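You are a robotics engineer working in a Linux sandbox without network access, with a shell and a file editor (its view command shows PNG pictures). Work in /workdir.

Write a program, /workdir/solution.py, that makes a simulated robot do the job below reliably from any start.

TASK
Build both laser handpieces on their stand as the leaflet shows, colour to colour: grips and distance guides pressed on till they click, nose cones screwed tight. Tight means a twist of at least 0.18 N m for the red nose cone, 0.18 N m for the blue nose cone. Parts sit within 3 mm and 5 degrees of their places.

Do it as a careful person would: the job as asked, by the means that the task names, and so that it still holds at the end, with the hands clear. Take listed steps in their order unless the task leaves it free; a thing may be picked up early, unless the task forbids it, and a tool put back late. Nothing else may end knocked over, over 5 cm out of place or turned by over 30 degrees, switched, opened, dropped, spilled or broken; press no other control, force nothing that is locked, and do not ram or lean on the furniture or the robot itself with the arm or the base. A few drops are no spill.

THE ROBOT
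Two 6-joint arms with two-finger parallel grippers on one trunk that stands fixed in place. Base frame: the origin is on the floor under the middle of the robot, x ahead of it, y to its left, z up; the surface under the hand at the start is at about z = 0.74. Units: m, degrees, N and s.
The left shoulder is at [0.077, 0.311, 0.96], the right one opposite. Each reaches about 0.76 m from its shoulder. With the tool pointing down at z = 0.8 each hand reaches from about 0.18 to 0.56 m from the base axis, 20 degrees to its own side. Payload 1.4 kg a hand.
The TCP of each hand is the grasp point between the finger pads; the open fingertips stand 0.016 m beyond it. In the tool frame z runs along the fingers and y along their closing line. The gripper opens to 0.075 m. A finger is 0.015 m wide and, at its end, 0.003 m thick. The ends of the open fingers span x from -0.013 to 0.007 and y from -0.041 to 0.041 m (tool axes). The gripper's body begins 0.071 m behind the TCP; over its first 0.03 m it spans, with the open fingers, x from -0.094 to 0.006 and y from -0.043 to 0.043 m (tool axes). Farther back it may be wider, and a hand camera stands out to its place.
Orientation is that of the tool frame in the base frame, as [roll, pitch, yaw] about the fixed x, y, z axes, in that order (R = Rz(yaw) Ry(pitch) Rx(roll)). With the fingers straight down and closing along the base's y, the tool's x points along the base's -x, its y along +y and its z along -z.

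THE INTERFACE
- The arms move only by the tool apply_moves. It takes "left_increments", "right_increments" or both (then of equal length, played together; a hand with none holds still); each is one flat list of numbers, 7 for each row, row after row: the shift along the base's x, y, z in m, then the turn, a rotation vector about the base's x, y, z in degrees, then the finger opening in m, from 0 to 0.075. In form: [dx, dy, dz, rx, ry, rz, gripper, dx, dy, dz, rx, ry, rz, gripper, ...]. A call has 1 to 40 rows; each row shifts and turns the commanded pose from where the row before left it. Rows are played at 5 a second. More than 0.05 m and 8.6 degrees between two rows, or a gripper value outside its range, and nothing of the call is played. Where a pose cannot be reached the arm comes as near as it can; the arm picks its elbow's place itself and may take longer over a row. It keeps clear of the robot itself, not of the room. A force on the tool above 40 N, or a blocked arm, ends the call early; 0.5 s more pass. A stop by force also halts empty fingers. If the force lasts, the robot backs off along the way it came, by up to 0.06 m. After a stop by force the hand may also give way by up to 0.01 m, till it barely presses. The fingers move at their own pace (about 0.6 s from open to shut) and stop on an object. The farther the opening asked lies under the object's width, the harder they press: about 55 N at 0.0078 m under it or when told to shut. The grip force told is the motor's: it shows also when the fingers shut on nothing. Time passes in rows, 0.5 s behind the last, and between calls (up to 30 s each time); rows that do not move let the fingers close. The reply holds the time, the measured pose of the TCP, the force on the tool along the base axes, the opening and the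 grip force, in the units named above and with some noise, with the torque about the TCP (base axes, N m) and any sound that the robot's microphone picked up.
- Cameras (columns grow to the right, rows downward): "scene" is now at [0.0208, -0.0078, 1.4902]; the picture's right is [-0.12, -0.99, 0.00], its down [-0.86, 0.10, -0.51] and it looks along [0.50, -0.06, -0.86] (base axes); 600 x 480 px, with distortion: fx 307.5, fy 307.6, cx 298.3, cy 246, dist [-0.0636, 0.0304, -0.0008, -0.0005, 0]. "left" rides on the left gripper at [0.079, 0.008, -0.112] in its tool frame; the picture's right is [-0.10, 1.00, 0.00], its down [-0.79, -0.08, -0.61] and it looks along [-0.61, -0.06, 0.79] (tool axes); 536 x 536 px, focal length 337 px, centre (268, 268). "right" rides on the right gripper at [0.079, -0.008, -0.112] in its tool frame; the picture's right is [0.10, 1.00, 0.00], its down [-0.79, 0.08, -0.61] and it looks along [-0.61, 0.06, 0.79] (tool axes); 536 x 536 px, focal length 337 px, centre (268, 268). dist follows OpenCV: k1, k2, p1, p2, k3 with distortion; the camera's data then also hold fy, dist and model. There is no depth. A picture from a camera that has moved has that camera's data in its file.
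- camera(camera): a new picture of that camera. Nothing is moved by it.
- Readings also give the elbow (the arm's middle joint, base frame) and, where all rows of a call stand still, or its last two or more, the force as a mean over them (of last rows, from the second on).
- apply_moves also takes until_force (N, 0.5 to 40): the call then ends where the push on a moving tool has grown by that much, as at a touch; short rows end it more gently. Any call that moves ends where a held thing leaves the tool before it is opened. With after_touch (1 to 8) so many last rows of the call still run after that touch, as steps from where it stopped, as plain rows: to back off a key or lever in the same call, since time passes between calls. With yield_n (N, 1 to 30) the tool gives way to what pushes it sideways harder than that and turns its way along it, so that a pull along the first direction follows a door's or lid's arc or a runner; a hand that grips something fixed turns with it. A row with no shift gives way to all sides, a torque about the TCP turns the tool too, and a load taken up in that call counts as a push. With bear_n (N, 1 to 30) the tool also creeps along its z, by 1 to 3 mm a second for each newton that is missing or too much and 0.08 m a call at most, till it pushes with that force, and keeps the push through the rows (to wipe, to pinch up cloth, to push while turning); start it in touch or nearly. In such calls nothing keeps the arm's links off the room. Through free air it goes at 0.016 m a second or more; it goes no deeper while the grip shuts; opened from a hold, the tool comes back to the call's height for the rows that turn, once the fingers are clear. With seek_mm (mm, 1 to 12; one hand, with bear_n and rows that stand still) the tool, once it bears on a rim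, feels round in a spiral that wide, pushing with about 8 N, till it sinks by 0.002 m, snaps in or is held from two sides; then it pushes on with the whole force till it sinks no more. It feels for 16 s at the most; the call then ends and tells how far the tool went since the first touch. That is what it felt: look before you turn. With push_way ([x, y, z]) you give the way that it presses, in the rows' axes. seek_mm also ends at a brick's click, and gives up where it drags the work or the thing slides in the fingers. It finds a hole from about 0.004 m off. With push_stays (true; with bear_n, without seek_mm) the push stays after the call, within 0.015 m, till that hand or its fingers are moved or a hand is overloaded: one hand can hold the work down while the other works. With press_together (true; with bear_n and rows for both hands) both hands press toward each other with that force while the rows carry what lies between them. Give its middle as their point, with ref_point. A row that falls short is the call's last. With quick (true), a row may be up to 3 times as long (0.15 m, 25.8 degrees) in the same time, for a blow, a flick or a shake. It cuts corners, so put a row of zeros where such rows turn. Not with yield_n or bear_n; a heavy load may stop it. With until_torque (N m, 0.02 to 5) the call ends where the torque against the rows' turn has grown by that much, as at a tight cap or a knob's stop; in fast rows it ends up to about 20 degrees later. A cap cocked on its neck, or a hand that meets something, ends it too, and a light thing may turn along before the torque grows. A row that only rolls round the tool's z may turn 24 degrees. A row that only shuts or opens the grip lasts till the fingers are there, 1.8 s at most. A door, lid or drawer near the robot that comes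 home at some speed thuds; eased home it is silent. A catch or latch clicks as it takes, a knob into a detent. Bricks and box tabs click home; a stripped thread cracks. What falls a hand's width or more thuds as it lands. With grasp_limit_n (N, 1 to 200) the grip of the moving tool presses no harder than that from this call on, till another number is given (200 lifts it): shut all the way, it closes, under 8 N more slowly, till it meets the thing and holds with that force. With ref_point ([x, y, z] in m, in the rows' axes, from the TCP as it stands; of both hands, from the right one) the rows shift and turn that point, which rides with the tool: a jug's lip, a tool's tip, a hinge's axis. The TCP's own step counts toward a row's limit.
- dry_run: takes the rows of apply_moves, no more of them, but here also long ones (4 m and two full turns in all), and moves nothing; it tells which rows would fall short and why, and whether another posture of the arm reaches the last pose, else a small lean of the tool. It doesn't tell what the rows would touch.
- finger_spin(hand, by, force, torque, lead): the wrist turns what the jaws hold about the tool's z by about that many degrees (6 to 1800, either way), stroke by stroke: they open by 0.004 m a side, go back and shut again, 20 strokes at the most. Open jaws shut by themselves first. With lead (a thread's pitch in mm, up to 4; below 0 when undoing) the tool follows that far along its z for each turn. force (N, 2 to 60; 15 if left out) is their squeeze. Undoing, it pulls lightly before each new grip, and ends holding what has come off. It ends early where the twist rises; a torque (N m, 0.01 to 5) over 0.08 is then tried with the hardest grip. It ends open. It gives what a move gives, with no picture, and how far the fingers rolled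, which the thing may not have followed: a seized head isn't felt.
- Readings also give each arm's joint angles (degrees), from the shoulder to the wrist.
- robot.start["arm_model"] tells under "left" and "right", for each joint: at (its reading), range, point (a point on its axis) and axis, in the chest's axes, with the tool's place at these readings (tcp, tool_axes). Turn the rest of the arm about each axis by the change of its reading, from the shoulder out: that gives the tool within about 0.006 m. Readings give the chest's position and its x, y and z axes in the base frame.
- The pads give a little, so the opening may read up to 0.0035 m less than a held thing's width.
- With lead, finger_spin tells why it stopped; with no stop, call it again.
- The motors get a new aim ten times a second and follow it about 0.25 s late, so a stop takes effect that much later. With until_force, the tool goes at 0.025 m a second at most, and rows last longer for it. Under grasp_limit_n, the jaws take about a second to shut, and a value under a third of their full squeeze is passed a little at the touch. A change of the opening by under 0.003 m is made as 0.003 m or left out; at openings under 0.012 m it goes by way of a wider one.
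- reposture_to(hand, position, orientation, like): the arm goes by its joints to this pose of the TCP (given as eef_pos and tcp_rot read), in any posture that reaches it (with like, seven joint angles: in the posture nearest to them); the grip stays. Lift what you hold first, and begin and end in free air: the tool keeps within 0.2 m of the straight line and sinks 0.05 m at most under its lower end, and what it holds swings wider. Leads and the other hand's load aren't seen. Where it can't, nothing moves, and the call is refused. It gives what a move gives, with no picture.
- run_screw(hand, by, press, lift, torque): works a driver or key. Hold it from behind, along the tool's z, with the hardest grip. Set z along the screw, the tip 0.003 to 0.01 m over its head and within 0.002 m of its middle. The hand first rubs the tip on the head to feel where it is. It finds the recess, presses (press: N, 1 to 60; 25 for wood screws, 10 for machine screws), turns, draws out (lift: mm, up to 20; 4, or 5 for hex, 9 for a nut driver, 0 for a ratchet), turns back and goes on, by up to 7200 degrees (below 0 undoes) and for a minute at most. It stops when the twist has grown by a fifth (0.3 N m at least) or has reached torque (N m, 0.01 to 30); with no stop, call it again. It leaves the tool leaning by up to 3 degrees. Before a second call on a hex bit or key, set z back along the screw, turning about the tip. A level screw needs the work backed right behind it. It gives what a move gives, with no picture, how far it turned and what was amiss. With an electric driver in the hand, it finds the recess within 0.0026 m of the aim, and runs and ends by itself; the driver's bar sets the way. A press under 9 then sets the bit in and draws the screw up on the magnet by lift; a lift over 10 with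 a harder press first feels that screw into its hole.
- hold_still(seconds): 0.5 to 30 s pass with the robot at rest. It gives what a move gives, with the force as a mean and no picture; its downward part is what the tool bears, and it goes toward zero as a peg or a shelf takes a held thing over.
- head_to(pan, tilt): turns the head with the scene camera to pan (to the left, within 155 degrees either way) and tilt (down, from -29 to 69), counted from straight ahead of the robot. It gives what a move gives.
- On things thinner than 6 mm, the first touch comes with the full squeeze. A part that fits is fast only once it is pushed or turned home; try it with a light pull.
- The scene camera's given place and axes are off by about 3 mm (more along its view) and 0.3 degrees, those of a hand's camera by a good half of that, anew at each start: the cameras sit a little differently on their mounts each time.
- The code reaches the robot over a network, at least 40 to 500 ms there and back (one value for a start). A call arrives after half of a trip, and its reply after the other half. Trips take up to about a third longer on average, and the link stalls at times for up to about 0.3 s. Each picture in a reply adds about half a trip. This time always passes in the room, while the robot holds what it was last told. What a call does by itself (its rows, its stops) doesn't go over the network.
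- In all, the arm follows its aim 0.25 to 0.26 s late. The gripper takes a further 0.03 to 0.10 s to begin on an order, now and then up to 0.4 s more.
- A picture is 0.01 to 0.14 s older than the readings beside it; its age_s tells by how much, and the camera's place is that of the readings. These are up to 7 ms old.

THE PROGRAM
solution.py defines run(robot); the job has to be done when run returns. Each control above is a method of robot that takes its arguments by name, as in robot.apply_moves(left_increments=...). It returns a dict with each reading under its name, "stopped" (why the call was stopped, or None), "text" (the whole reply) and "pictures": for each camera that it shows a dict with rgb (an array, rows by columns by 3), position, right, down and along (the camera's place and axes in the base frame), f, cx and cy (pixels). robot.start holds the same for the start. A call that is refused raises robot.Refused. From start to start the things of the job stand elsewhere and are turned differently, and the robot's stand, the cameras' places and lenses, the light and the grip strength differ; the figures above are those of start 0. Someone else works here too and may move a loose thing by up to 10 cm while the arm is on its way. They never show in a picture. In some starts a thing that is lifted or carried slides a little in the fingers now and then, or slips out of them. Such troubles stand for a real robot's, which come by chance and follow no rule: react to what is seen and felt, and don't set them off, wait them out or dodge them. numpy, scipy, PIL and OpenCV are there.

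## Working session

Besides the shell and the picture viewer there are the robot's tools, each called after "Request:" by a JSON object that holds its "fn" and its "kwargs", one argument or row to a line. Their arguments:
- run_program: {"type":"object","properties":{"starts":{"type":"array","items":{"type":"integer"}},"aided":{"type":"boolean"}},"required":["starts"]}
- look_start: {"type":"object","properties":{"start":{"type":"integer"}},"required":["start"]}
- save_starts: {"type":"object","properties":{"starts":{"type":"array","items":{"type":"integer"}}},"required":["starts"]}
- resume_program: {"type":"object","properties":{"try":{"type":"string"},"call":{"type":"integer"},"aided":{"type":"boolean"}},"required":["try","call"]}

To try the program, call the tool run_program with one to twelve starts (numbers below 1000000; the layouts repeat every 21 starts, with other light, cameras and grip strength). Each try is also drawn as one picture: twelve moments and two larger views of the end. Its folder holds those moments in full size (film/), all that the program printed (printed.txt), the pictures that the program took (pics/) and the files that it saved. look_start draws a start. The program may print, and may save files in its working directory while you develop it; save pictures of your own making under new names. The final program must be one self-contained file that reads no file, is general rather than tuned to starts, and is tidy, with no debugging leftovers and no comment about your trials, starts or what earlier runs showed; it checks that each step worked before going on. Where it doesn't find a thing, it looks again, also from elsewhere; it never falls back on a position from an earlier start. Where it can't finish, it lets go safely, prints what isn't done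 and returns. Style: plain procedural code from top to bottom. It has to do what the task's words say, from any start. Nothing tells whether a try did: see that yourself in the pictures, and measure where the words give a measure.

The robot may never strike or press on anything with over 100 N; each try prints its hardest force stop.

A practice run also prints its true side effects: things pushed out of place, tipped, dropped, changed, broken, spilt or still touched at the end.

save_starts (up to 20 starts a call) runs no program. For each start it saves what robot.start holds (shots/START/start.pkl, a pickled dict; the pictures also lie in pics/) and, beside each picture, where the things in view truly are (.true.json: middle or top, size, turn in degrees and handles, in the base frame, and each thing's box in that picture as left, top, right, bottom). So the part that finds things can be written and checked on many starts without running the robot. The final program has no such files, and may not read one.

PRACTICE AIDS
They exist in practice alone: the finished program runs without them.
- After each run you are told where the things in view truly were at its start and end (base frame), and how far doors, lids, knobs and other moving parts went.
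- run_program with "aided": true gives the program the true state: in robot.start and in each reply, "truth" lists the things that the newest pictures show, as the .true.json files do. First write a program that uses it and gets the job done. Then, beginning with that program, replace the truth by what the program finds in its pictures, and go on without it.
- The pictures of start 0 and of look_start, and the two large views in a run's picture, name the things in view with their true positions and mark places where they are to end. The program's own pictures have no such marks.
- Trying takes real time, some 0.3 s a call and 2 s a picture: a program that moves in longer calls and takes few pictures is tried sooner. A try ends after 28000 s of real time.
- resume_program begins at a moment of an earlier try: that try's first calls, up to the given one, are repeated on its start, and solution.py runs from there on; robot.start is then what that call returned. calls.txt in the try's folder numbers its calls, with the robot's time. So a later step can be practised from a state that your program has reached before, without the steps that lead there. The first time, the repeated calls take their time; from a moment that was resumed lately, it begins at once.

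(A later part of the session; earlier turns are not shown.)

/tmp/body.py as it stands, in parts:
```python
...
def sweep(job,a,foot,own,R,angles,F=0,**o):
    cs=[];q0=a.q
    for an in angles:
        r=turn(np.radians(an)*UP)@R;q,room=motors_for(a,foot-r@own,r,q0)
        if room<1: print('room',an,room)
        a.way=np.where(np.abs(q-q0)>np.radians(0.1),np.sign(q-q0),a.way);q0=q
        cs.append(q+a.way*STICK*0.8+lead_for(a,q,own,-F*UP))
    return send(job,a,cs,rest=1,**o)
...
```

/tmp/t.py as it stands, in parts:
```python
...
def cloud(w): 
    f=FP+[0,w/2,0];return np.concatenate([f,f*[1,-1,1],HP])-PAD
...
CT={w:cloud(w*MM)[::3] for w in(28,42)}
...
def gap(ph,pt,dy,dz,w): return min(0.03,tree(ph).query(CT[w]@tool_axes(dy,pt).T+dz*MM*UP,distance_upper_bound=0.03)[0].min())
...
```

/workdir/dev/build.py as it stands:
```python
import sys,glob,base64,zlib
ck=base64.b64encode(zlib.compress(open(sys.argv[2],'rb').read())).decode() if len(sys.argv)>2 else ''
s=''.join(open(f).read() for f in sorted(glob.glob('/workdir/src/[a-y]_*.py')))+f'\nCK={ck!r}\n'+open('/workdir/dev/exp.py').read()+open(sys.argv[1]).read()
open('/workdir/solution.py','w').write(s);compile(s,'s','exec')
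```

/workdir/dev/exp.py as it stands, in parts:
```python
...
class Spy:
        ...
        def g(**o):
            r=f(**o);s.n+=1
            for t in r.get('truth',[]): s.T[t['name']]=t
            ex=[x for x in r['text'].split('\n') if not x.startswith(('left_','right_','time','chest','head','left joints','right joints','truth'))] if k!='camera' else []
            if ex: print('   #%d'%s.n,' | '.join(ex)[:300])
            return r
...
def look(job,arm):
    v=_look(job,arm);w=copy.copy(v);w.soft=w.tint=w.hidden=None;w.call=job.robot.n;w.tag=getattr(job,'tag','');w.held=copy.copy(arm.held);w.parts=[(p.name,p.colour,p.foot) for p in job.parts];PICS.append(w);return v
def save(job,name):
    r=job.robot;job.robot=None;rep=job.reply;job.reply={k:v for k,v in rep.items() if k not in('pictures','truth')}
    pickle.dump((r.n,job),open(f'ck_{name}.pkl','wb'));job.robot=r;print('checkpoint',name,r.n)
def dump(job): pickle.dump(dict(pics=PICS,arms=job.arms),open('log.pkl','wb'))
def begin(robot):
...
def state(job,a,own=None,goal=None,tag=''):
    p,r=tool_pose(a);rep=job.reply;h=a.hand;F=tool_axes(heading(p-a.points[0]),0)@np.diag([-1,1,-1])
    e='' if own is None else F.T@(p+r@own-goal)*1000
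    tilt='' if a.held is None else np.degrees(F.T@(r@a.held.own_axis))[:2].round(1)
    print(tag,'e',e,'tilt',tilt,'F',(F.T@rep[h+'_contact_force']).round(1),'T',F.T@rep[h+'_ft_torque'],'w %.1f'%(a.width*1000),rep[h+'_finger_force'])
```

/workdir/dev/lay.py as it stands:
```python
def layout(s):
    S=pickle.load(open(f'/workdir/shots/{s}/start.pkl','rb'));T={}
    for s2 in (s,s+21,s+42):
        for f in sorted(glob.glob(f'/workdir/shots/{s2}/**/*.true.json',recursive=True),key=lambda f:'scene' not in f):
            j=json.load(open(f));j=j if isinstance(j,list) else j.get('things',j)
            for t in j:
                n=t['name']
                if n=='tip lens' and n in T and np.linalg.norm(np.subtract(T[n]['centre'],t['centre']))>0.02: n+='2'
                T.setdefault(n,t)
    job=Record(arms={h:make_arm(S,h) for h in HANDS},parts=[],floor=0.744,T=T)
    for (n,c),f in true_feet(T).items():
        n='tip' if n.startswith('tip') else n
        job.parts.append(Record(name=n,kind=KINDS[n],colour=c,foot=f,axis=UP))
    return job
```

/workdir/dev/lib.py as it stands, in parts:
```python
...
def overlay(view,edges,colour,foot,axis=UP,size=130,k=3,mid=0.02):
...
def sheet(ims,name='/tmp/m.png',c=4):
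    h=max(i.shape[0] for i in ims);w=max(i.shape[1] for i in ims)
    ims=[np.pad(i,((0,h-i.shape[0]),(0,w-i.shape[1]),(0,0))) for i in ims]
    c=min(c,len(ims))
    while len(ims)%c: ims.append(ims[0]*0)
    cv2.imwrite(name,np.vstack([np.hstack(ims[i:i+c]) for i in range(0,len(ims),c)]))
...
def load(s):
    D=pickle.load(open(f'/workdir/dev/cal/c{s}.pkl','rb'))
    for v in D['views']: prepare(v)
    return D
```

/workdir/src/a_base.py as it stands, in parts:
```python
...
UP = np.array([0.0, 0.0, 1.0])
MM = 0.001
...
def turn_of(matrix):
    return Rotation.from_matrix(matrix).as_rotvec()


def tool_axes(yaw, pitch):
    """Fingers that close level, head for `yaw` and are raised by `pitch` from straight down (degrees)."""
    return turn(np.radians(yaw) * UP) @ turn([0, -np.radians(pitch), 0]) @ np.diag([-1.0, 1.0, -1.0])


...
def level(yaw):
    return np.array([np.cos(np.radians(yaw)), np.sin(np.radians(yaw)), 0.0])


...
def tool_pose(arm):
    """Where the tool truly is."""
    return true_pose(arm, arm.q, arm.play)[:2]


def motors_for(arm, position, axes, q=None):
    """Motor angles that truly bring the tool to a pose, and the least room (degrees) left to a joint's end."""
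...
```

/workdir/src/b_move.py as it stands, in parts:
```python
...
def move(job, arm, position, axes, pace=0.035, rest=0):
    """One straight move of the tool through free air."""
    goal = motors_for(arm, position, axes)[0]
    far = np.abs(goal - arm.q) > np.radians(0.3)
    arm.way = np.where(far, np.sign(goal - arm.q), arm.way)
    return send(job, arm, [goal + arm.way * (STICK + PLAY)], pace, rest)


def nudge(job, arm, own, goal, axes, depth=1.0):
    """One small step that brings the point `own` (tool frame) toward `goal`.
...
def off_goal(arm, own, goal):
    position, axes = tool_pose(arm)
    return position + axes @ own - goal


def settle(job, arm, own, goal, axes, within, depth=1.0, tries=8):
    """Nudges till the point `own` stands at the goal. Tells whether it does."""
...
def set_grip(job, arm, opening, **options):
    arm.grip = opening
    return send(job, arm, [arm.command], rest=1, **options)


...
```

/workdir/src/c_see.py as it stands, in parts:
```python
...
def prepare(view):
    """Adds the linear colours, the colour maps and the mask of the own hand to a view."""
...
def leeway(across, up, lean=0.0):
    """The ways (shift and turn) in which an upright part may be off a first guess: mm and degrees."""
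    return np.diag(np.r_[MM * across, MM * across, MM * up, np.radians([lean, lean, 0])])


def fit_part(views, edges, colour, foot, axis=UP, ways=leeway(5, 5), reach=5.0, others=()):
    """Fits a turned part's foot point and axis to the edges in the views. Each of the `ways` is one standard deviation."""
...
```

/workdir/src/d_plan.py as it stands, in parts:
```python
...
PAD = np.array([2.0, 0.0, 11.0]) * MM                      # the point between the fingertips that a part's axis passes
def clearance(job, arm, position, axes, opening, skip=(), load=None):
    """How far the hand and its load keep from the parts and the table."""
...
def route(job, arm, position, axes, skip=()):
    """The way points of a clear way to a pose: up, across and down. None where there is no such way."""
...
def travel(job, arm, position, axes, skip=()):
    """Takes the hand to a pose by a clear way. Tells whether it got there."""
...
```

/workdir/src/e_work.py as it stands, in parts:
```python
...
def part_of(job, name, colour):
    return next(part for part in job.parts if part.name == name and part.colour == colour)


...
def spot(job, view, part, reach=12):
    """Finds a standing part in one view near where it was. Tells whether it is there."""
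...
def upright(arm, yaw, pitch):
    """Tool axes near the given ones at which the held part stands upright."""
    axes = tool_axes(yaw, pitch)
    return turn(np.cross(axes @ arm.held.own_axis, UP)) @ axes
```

```bash
cd /workdir && python - <<'E'
s=open('/tmp/t.py').read()
s=s[:s.index('HOLDS=')]+'''
CT[36]=cloud(0.036)[::3]
for ph,h in((70,34),(75,41),(80,48)):
  for ht,w in((14,42),(46,28)):
    print(ph,ht)
    for pt in (10,20,30,40,50,60): print('  ',pt,np.round(np.array([gap(ph,pt,dy,85+ht-h,w) for dy in range(15,181,15)])*1000))
'''
exec(s)
E
```

```text
70 14
   10 [3. 1. 1. 2. 3. 2. 0. 1. 0. 3. 1. 1.]
   20 [1. 1. 1. 2. 2. 2. 1. 2. 3. 3. 3. 2.]
   30 [ 1.  2.  1.  2.  1.  1.  2.  5.  7.  8.  8. 10.]
   40 [ 1.  1.  1.  1.  1.  1.  3.  7.  7.  8. 12. 17.]
   50 [ 1.  1.  1.  1.  1.  1.  3.  7.  7.  8. 12. 17.]
   60 [ 1.  2.  1.  2.  0.  1.  3.  7.  7.  8. 13. 18.]
70 46
   10 [13. 11. 13. 13. 14. 12. 10. 13. 13. 12. 12. 10.]
   20 [ 9. 10. 10. 10. 11.  9. 10. 13. 16. 14. 14. 14.]
   30 [ 6.  8.  6.  7.  9.  6. 10. 13. 16. 15. 15. 17.]
   40 [ 4.  5.  4.  5.  5.  4.  9. 14. 16. 15. 16. 18.]
   50 [ 1.  2.  1.  2.  2.  3.  9. 14. 16. 15. 16. 20.]
   60 [ 1.  1.  3.  1.  1.  5. 10. 15. 16. 15. 17. 20.]
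75 14
   10 [10.  4.  6.  4.  5.  4.  4.  1.  2.  1.  1.  1.]
   20 [ 2.  1.  4.  2.  2.  2.  4.  8.  9. 10.  7.  7.]
   30 [ 1.  2.  3.  2.  0.  2.  6.  9. 10. 11. 14. 18.]
   40 [ 2.  1.  1.  1.  1.  2.  6.  9. 10. 11. 15. 20.]
   50 [ 1.  1.  2.  1.  1.  3.  5. 10.  9. 11. 15. 20.]
   60 [ 1.  2.  1.  1.  1.  2.  5.  9.  9. 11. 15. 21.]
75 46
   10 [19. 17. 18. 20. 19. 17. 17. 16. 18. 21. 17. 16.]
   20 [15. 13. 18. 18. 15. 14. 18. 20. 22. 22. 20. 20.]
   30 [10. 11. 14. 15. 10. 12. 18. 22. 22. 22. 23. 25.]
   40 [ 6.  8.  8.  8.  6. 11. 19. 23. 22. 22. 24. 28.]
   50 [ 2.  3.  2.  2.  5. 13. 19. 23. 23. 23. 25. 29.]
   60 [ 1.  2.  2.  1.  3. 13. 19. 23. 23. 24. 26. 29.]
80 14
   10 [17.  9.  8. 10. 11.  7. 11.  2.  4.  6.  4.  2.]
   20 [ 8.  2.  4.  4.  2.  7. 10. 10. 10. 12. 12. 13.]
   30 [ 2.  2.  3.  2.  0.  7.  9. 10. 11. 12. 16. 20.]
   40 [ 1.  2.  2.  2.  1.  8.  8. 10. 11. 12. 16. 20.]
   50 [ 1.  1.  1.  1.  1.  7.  8. 11. 10. 12. 17. 20.]
   60 [ 1.  1.  1.  1.  1.  5.  7. 11. 10. 13. 17. 19.]
80 46
   10 [27. 23. 23. 26. 24. 22. 25. 23. 24. 26. 23. 23.]
   20 [22. 19. 22. 23. 20. 21. 25. 27. 29. 28. 27. 28.]
   30 [16. 17. 18. 17. 16. 20. 27. 30. 29. 29. 30. 30.]
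   40 [ 9. 12. 12. 10. 12. 20. 27. 30. 29. 30. 30. 30.]
   50 [ 3.  5.  4.  3.  9. 20. 27. 30. 30. 30. 30. 30.]
   60 [ 2.  3.  2.  1.  8. 21. 26. 30. 30. 30. 30. 30.]
```

```bash
cd /workdir && cat /tmp/common.py > /tmp/body.py; cat >> /tmp/body.py <<'E'
def run(robot):
    job=begin(robot);a=job.arms['left'];b=job.arms['right'];g=a.held;base=part_of(job,'grip',job.c);R,yaw,pitch=job.R
    try:
        z=off_goal(a,g.own,base.foot)[2]
        sweep(job,a,base.foot+z*UP,g.own,R,np.arange(50,-1,-10),0)
        set_grip(job,a,0.052);a.held=None;g.foot=base.foot+0.085*UP;g.axis=UP
        neck=g.foot+0.046*UP;R=tool_axes(-15,15)
        move(job,a,neck+0.01*UP-tool_axes(yaw,15)@PAD,tool_axes(yaw,15),0.012);set_grip(job,a,0.04)
        move(job,a,neck+0.003*UP-R@PAD,R,0.012);look(job,a)
        settle(job,a,PAD,neck,R,MM);set_grip(job,a,0);state(job,a,PAD,neck,'neck');look(job,a)
        Rb=tool_axes(60,75);hold=base.foot+0.041*UP
        set_grip(job,b,0.05)
        print(travel(job,b,hold-0.09*level(60)+0.03*UP-Rb@PAD,Rb));look(job,b)
        move(job,b,hold-0.035*level(60)-Rb@PAD,Rb,0.012,1);v=look(job,b);spot(job,v,base,4)
        hold=base.foot+0.041*UP
        for d in (22,12,5): nudge(job,b,PAD,hold-d*MM*level(60),Rb);state(job,b,PAD,hold,'in')
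        settle(job,b,PAD,hold,Rb,MM);set_grip(job,b,0);state(job,b,PAD,hold,'hold');look(job,b);look(job,a)
        job.robot.camera(camera='scene');job.R=R;job.neck=neck;save(job,'both')
        for an in range(-3,-85,-3):
            ok=sweep(job,a,neck,PAD,R,[an],0)
            t=job.robot.T['blue nose cone'];got=np.degrees(turn_of(tool_pose(a)[1]@R.T))[2]
            state(job,a,PAD,neck,'%d %.1f yaw %d grip %d other %.2f'%(an,got,t['yaw'],job.robot.T['blue handpiece grip']['yaw'],job.reply['right_ft_torque'][2]))
            if not ok: break
    finally: dump(job)
E
python dev/build.py /tmp/body.py runs/019_start3/ck_s8.pkl
```

```text
(no output)
```

Request:
{"fn": "resume_program", "kwargs": {
  "try": "019_start3",
  "call": 297,
  "aided": true
}}

```text
start 3: the program ran to its end; ended at 633 s after 60 calls; force stops 0; side effects: hp grip blue is still touched; hp cone blue is still touched; picture: runs/022_start3/film.png
truly, at the start (base frame, m): handpiece stand middle [0.446, 0.066, 0.762], turned -76.0 degrees; red focus lens middle [0.48, -0.145, 0.757], turned -90.0 degrees; tip lens middle [0.525, -0.165, 0.752], turned -90.0 degrees; blue focus lens middle [0.48, -0.235, 0.757], turned -90.0 degrees; tip lens middle [0.525, -0.215, 0.752], turned -90.0 degrees; red handpiece grip middle [0.565, 0.286, 0.792], turned -88.0 degrees; red nose cone middle [0.483, 0.374, 0.77], turned -88.0 degrees; red distance guide middle [0.57, -0.248, 0.771], turned -90.0 degrees; blue handpiece grip middle [0.563, 0.376, 0.792], turned -88.0 degrees; blue nose cone middle [0.485, 0.284, 0.77], turned -88.0 degrees; blue distance guide middle [0.57, -0.132, 0.771], turned -90.0 degrees; grip tray middle [0.524, 0.33, 0.747], turned -88.0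 degrees; optics tray middle [0.525, -0.19, 0.747], turned -90.0 degrees
truly, at the end (base frame, m): handpiece stand middle [0.446, 0.066, 0.762], turned -76.0 degrees; red focus lens middle [0.438, 0.123, 0.865], turned -60.0 degrees; red handpiece grip middle [0.437, 0.123, 0.816], turned -114.0 degrees; red distance guide middle [0.57, -0.248, 0.771], turned -90.0 degrees; blue handpiece grip middle [0.466, 0.011, 0.816], turned -135.0 degrees; blue nose cone middle [0.466, 0.011, 0.878], turned -151.0 degrees; optics tray middle [0.525, -0.19, 0.747], turned -90.0 degrees; grip tray middle [0.524, 0.33, 0.747], turned -88.0 degrees; handpiece leaflet middle [0.784, 0.186, 0.873], turned -95.0 degrees
04  2.44] tilt  F [ 3.8 -0.2  4.7] T [-0.1   0.04  0.24] w 22.7 52.2
-27 -25.5 yaw -139 grip -135 other -0.16 e [-0.13 -0.18  2.14] tilt  F [-4.8 -0.5 -0.1] T [-0.07 -0.04  0.3 ] w 22.7 51.9
-30 -28.2 yaw -141 grip -135 other -0.18 e [-0.07 -0.24  2.25] tilt  F [-6.2 -1.  -0.9] T [ 0.   -0.07  0.32] w 22.7 51.5
-33 -30.9 yaw -142 grip -135 other -0.20 e [ 0.29 -0.35  2.34] tilt  F [2.5 0.2 3.1] T [-0.13  0.01  0.34] w 22.8 51.9
-36 -34.3 yaw -144 grip -135 other -0.15 e [ 0.61 -0.86  2.03] tilt  F [-3.7 -0.1  2. ] T [-0.03 -0.07  0.29] w 22.8 52.2
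-39 -37.1 yaw -145 grip -135 other -0.25 e [ 0.76 -1.16  2.25] tilt  F [-1.3  0.1  1.8] T [-0.04  0.01  0.32] w 22.8 52.6
-42 -40.3 yaw -146 grip -135 other -0.19 e [ 0.61 -1.63  2.14] tilt  F [-9.  -1.  -2.3] T [ 0.   -0.07  0.36] w 23.0 52.3
-45 -43.9 yaw -146 grip -135 other -0.14 e [ 1.02 -1.84  2.18] tilt  F [-6.2 -0.5 -2.3] T [ 0.07 -0.03  0.3 ] w 22.8 52.3
-48 -47.2 yaw -146 grip -135 other -0.10 e [ 0.75 -1.94  2.57] tilt  F [-0.7 -0.4  0.1] T [-0.02 -0.03  0.21] w 22.8 52.2
-51 -50.1 yaw -146 grip -135 other -0.12 e [ 0.76 -2.11  2.28] tilt  F [-5.1 -0.3 -2.7] T [ 0.01 -0.06  0.23] w 22.7 52.2
-54 -52.5 yaw -146 grip -135 other -0.16 e [ 0.73 -2.13  2.3 ] tilt  F [-4.4 -0.5 -1. ] T [-0.01 -0.04  0.31] w 22.7 51.9
-57 -55.2 yaw -147 grip -135 other -0.20 e [ 0.61 -2.04  2.43] tilt  F [-1.8 -0.9  0.3] T [-0.04  0.05  0.33] w 22.7 51.8
-60 -58.2 yaw -148 grip -135 other -0.25 e [ 0.42 -2.05  2.27] tilt  F [-5.  -0.6 -1.7] T [-0.07  0.1   0.39] w 22.7 52.0
-63 -61.0 yaw -149 grip -135 other -0.27 e [ 0.3  -1.71  2.12] tilt  F [-9.1 -0.2 -3. ] T [ 0.03 -0.14  0.45] w 22.8 51.9
-66 -64.2 yaw -150 grip -135 other -0.19 e [ 0.14 -1.55  2.29] tilt  F [-5.3 -0.2 -1.6] T [ 0.01 -0.05  0.34] w 22.8 52.1
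-69 -67.6 yaw -150 grip -135 other -0.24 e [-0.07 -1.09  2.43] tilt  F [ 4.5 -0.4  3.5] T [-0.03  0.    0.38] w 23.0 52.1
-72 -71.0 yaw -150 grip -135 other -0.15 e [-0.22 -0.85  2.25] tilt  F [-5.5 -1.  -2.4] T [0.   0.   0.26] w 22.8 52.5
-75 -74.4 yaw -150 grip -135 other -0.10 e [-0.16 -0.84  2.38] tilt  F [-0.3 -0.6  1.4] T [ 0.05 -0.    0.14] w 22.8 52.4
-78 -77.0 yaw -150 grip -135 other -0.13 e [-0.39 -0.87  2.35] tilt  F [-5.1 -1.2 -2. ] T [ 0.04 -0.03  0.26] w 22.7 52.2
-81 -79.5 yaw -150 grip -135 other -0.18 e [ 0.14 -1.12  2.72] tilt  F [ 1.1 -0.2 -0.3] T [ 0.04 -0.03  0.31] w 22.7 52.0
-84 -82.2 yaw -151 grip -135 other -0.25 e [-0.27 -0.9   2.06] tilt  F [-0.9 -0.3  2.1] T [0.01 0.09 0.35] w 22.7 51.4
```

```bash
cd /workdir && cat runs/022_start3/printed.txt | cut -c1-250 | head -24
```

```text
neck e [-1.99 -0.31  2.99] tilt  F [1.5 0.3 0.1] T [-0.05 -0.03 -0.03] w 23.0 51.9
True
spot grip blue [-0.05  3.33  1.95] 0.89 0.77 [0.17 0.32 0.09]
in e [-21.56  -9.91   0.72] tilt  F [-1.2 -0.1  1.7] T [-0.02 -0.02  0.05] w 50.0 0.2
in e [-12.71  -4.55   0.74] tilt  F [-1.8  1.   2.1] T [ 0.   -0.01  0.02] w 50.0 0.1
in e [-6.37 -2.39 -1.61] tilt  F [-1.8 -0.9  0.8] T [-0.01 -0.04  0.06] w 50.0 0.0
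hold e [ 0.91 -0.43  0.32] tilt  F [ 0.5 -1.5 -0.8] T [-0.1  -0.18  0.1 ] w 33.7 51.1
checkpoint both 329
-3 -2.9 yaw -128 grip -134 other -0.03 e [-1.99 -0.    2.36] tilt  F [-4.1 -0.1 -2.4] T [ 0.07 -0.01  0.13] w 23.0 52.1
-6 -5.3 yaw -131 grip -134 other -0.02 e [-1.97  0.15  2.39] tilt  F [-6.2 -0.1 -1.5] T [-0.04 -0.07  0.16] w 23.0 52.1
-9 -8.0 yaw -132 grip -134 other -0.02 e [-1.74  0.2   2.41] tilt  F [-5.5 -0.4 -1.8] T [-0.02 -0.02  0.19] w 22.8 52.0
-12 -11.1 yaw -133 grip -134 other -0.04 e [-1.07  0.07  2.48] tilt  F [4.3 0.7 4.8] T [-0.01  0.04  0.18] w 22.8 52.1
-15 -14.1 yaw -133 grip -134 other -0.03 e [-0.73  0.17  2.36] tilt  F [ 1.9 -0.4  3.2] T [-0.03  0.02  0.16] w 22.7 51.8
-18 -16.8 yaw -134 grip -135 other -0.06 e [-0.44 -0.16  2.47] tilt  F [ 3.  -0.1  3.5] T [-0.06  0.01  0.19] w 22.7 51.9
-21 -19.6 yaw -135 grip -135 other -0.12 e [-0.42  0.28  2.27] tilt  F [ 1.8 -0.7  3. ] T [-0.   -0.01  0.24] w 22.7 51.7
-24 -22.3 yaw -137 grip -135 other -0.16 e [-0.01  0.04  2.44] tilt  F [ 3.8 -0.2  4.7] T [-0.1   0.04  0.24] w 22.7 52.2
-27 -25.5 yaw -139 grip -135 other -0.16 e [-0.13 -0.18  2.14] tilt  F [-4.8 -0.5 -0.1] T [-0.07 -0.04  0.3 ] w 22.7 51.9
-30 -28.2 yaw -141 grip -135 other -0.18 e [-0.07 -0.24  2.25] tilt  F [-6.2 -1.  -0.9] T [ 0.   -0.07  0.32] w 22.7 51.5
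-33 -30.9 yaw -142 grip -135 other -0.20 e [ 0.29 -0.35  2.34] tilt  F [2.5 0.2 3.1] T [-0.13  0.01  0.34] w 22.8 51.9
-36 -34.3 yaw -144 grip -135 other -0.15 e [ 0.61 -0.86  2.03] tilt  F [-3.7 -0.1  2. ] T [-0.03 -0.07  0.29] w 22.8 52.2
-39 -37.1 yaw -145 grip -135 other -0.25 e [ 0.76 -1.16  2.25] tilt  F [-1.3  0.1  1.8] T [-0.04  0.01  0.32] w 22.8 52.6
-42 -40.3 yaw -146 grip -135 other -0.19 e [ 0.61 -1.63  2.14] tilt  F [-9.  -1.  -2.3] T [ 0.   -0.07  0.36] w 23.0 52.3
-45 -43.9 yaw -146 grip -135 other -0.14 e [ 1.02 -1.84  2.18] tilt  F [-6.2 -0.5 -2.3] T [ 0.07 -0.03  0.3 ] w 22.8 52.3
-48 -47.2 yaw -146 grip -135 other -0.10 e [ 0.75 -1.94  2.57] tilt  F [-0.7 -0.4  0.1] T [-0.02 -0.03  0.21] w 22.8 52.2
```

```bash
cd /workdir && cat /tmp/common.py > /tmp/body.py; cat >> /tmp/body.py <<'E'
def run(robot):
    job=begin(robot);a=job.arms['left'];g=a.held;base=part_of(job,'grip',job.c);R,yaw,pitch=job.R
    def rep(an):
        t=job.robot.T['blue nose cone'];got=np.degrees(turn_of(tool_pose(a)[1]@R.T))[2]
        print('%d %.1f yaw %d grip %d Tz %.2f'%(an,got,t['yaw'],job.robot.T['blue handpiece grip']['yaw'],job.reply['left_ft_torque'][2]))
    try:
        z=off_goal(a,g.own,base.foot)[2];c=base.foot+z*UP
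        sweep(job,a,c,g.own,R,np.arange(54,-61,-6),0);rep(-60)
        for i in range(2): sweep(job,a,c,g.own,R,[-60],0);rep(-60)
        set_grip(job,a,0.052)
        for an in range(-40,61,20): sweep(job,a,c,g.own,R,np.linspace(an-20,an,4)[1:]);rep(an)
        for an in range(40,-61,-20): sweep(job,a,c,g.own,R,np.linspace(an+20,an,4)[1:]);rep(an)
        sweep(job,a,c,g.own,R,np.arange(-50,61,10));set_grip(job,a,0)
        sweep(job,a,c,g.own,R,np.arange(54,-61,-6),0);rep(-60)
        sweep(job,a,c,g.own,R,np.arange(-54,1,6),0);rep(0)
    finally: dump(job)
E
python dev/build.py /tmp/body.py runs/019_start3/ck_s8.pkl
```

```text
(no output)
```

Request:
{"fn": "resume_program", "kwargs": {
  "try": "019_start3",
  "call": 297,
  "aided": true
}}

```text
start 3: the program ran to its end; ended at 593 s after 20 calls; force stops 0; side effects: hp cone blue is still touched; picture: runs/023_start3/film.png
truly, at the start (base frame, m): handpiece stand middle [0.446, 0.066, 0.762], turned -76.0 degrees; red focus lens middle [0.48, -0.145, 0.757], turned -90.0 degrees; tip lens middle [0.525, -0.165, 0.752], turned -90.0 degrees; blue focus lens middle [0.48, -0.235, 0.757], turned -90.0 degrees; tip lens middle [0.525, -0.215, 0.752], turned -90.0 degrees; red handpiece grip middle [0.565, 0.286, 0.792], turned -88.0 degrees; red nose cone middle [0.483, 0.374, 0.77], turned -88.0 degrees; red distance guide middle [0.57, -0.248, 0.771], turned -90.0 degrees; blue handpiece grip middle [0.563, 0.376, 0.792], turned -88.0 degrees; blue nose cone middle [0.485, 0.284, 0.77], turned -88.0 degrees; blue distance guide middle [0.57, -0.132, 0.771], turned -90.0 degrees; grip tray middle [0.524, 0.33, 0.747], turned -88.0 degrees; optics tray middle [0.525, -0.19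, 0.747], turned -90.0 degrees
truly, at the end (base frame, m): handpiece stand middle [0.446, 0.066, 0.762], turned -76.0 degrees; red focus lens middle [0.437, 0.123, 0.865], turned -60.0 degrees; tip lens middle [0.525, -0.165, 0.752], turned -90.0 degrees; tip lens middle [0.525, -0.215, 0.752], turned -90.0 degrees; red handpiece grip middle [0.437, 0.124, 0.816], turned -114.0 degrees; red distance guide middle [0.57, -0.248, 0.771], turned -90.0 degrees; blue handpiece grip middle [0.466, 0.011, 0.816], turned -155.0 degrees; blue nose cone middle [0.466, 0.011, 0.878], turned -174.0 degrees; blue distance guide middle [0.57, -0.132, 0.771], turned -90.0 degrees; optics tray middle [0.525, -0.19, 0.747], turned -90.0 degrees; handpiece leaflet middle [0.784, 0.186, 0.873], turned -95.0 degrees; grip tray middle [0.524, 0.33, 0.747], turned -88.0 degrees
-60 -57.7 yaw -162 grip -145 Tz 0.37
-60 -59.2 yaw -163 grip -146 Tz 0.08
-60 -59.4 yaw -163 grip -147 Tz 0.08
-40 -40.3 yaw -163 grip -147 Tz -0.04
-20 -20.4 yaw -163 grip -147 Tz -0.03
0 -0.2 yaw -163 grip -147 Tz 0.02
20 19.7 yaw -163 grip -147 Tz -0.01
40 39.8 yaw -163 grip -147 Tz -0.03
60 59.7 yaw -163 grip -147 Tz -0.02
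40 40.1 yaw -163 grip -147 Tz 0.05
20 19.8 yaw -163 grip -147 Tz 0.01
0 -0.3 yaw -163 grip -147 Tz 0.00
-20 -20.1 yaw -163 grip -147 Tz 0.03
-40 -40.7 yaw -163 grip -147 Tz 0.03
-60 -60.7 yaw -163 grip -147 Tz 0.06
   #316 stopped in row 12 (left hand): the held thing left the tool; the commanded pose is now the measured one
-60 -7.3 yaw -174 grip -155 Tz 0.07
0 -0.2 yaw -174 grip -155 Tz -0.03
```

```bash
cd /workdir && cat > /tmp/t.py <<'E'
exec(open('/workdir/dev/lib.py').read())
def setup(run,ck,i):
    L=pickle.load(open(f'runs/{run}/log.pkl','rb'));n,job=pickle.load(open(f'runs/{run}/ck_{ck}.pkl','rb'))
    v=L['pics'][i];a=job.arms[v.hand];a.q=v.q;a.width=v.grip
    for p,(_,_,f) in zip(job.parts,v.parts): p.foot=f
    if v.held is not None:
        h=part_of(job,v.held.name,v.held.colour);h.own,h.own_axis=v.held.own,v.held.own_axis;a.held=h
    return L,job,v,a
for run,ck,i,base,yaw,pitch in(('014_start0','focus',-3,('grip','red'),-27.8,30),('014_start6','grips',28,('grip','red'),35.5,20)):
    L,job,v,a=setup(run,ck,i);print(v.call,v.tag,a.held.name)
    R=upright(a,yaw,pitch);p=part_of(job,*base).foot+0.122*UP-R@a.held.own
    print(motors_for(a,p,R)[1],np.degrees(motors_for(a,p,R)[0]),clearance(job,a,p,R,a.width,(),a.held),route(job,a,p,R) is None)
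L,job,v,a=setup('014_start6','found',17);prepare(v);r=part_of(job,'ring','blue');g=a.held;g.foot=v.tool+v.tool_axes@g.own
f=fit_part([v],r.kind.edges,'blue',r.foot,ways=leeway(3,0.5),reach=6,others=[g]);print(f.share,f.support)
sheet([overlay(v,r.kind.edges,'blue',f.foot,size=150,k=4,mid=0)])
E
python /tmp/t.py
```

```text
178 cone cone
21.4121697067916 [26.95 65.   23.41 64.3  89.07  1.93] 0.011889190232670231 False
119 focus focus
-90.0 [35.92 67.24 12.61 77.27 88.9   0.29] 0.024999999999999994 True
0.15858781 8.563742
```

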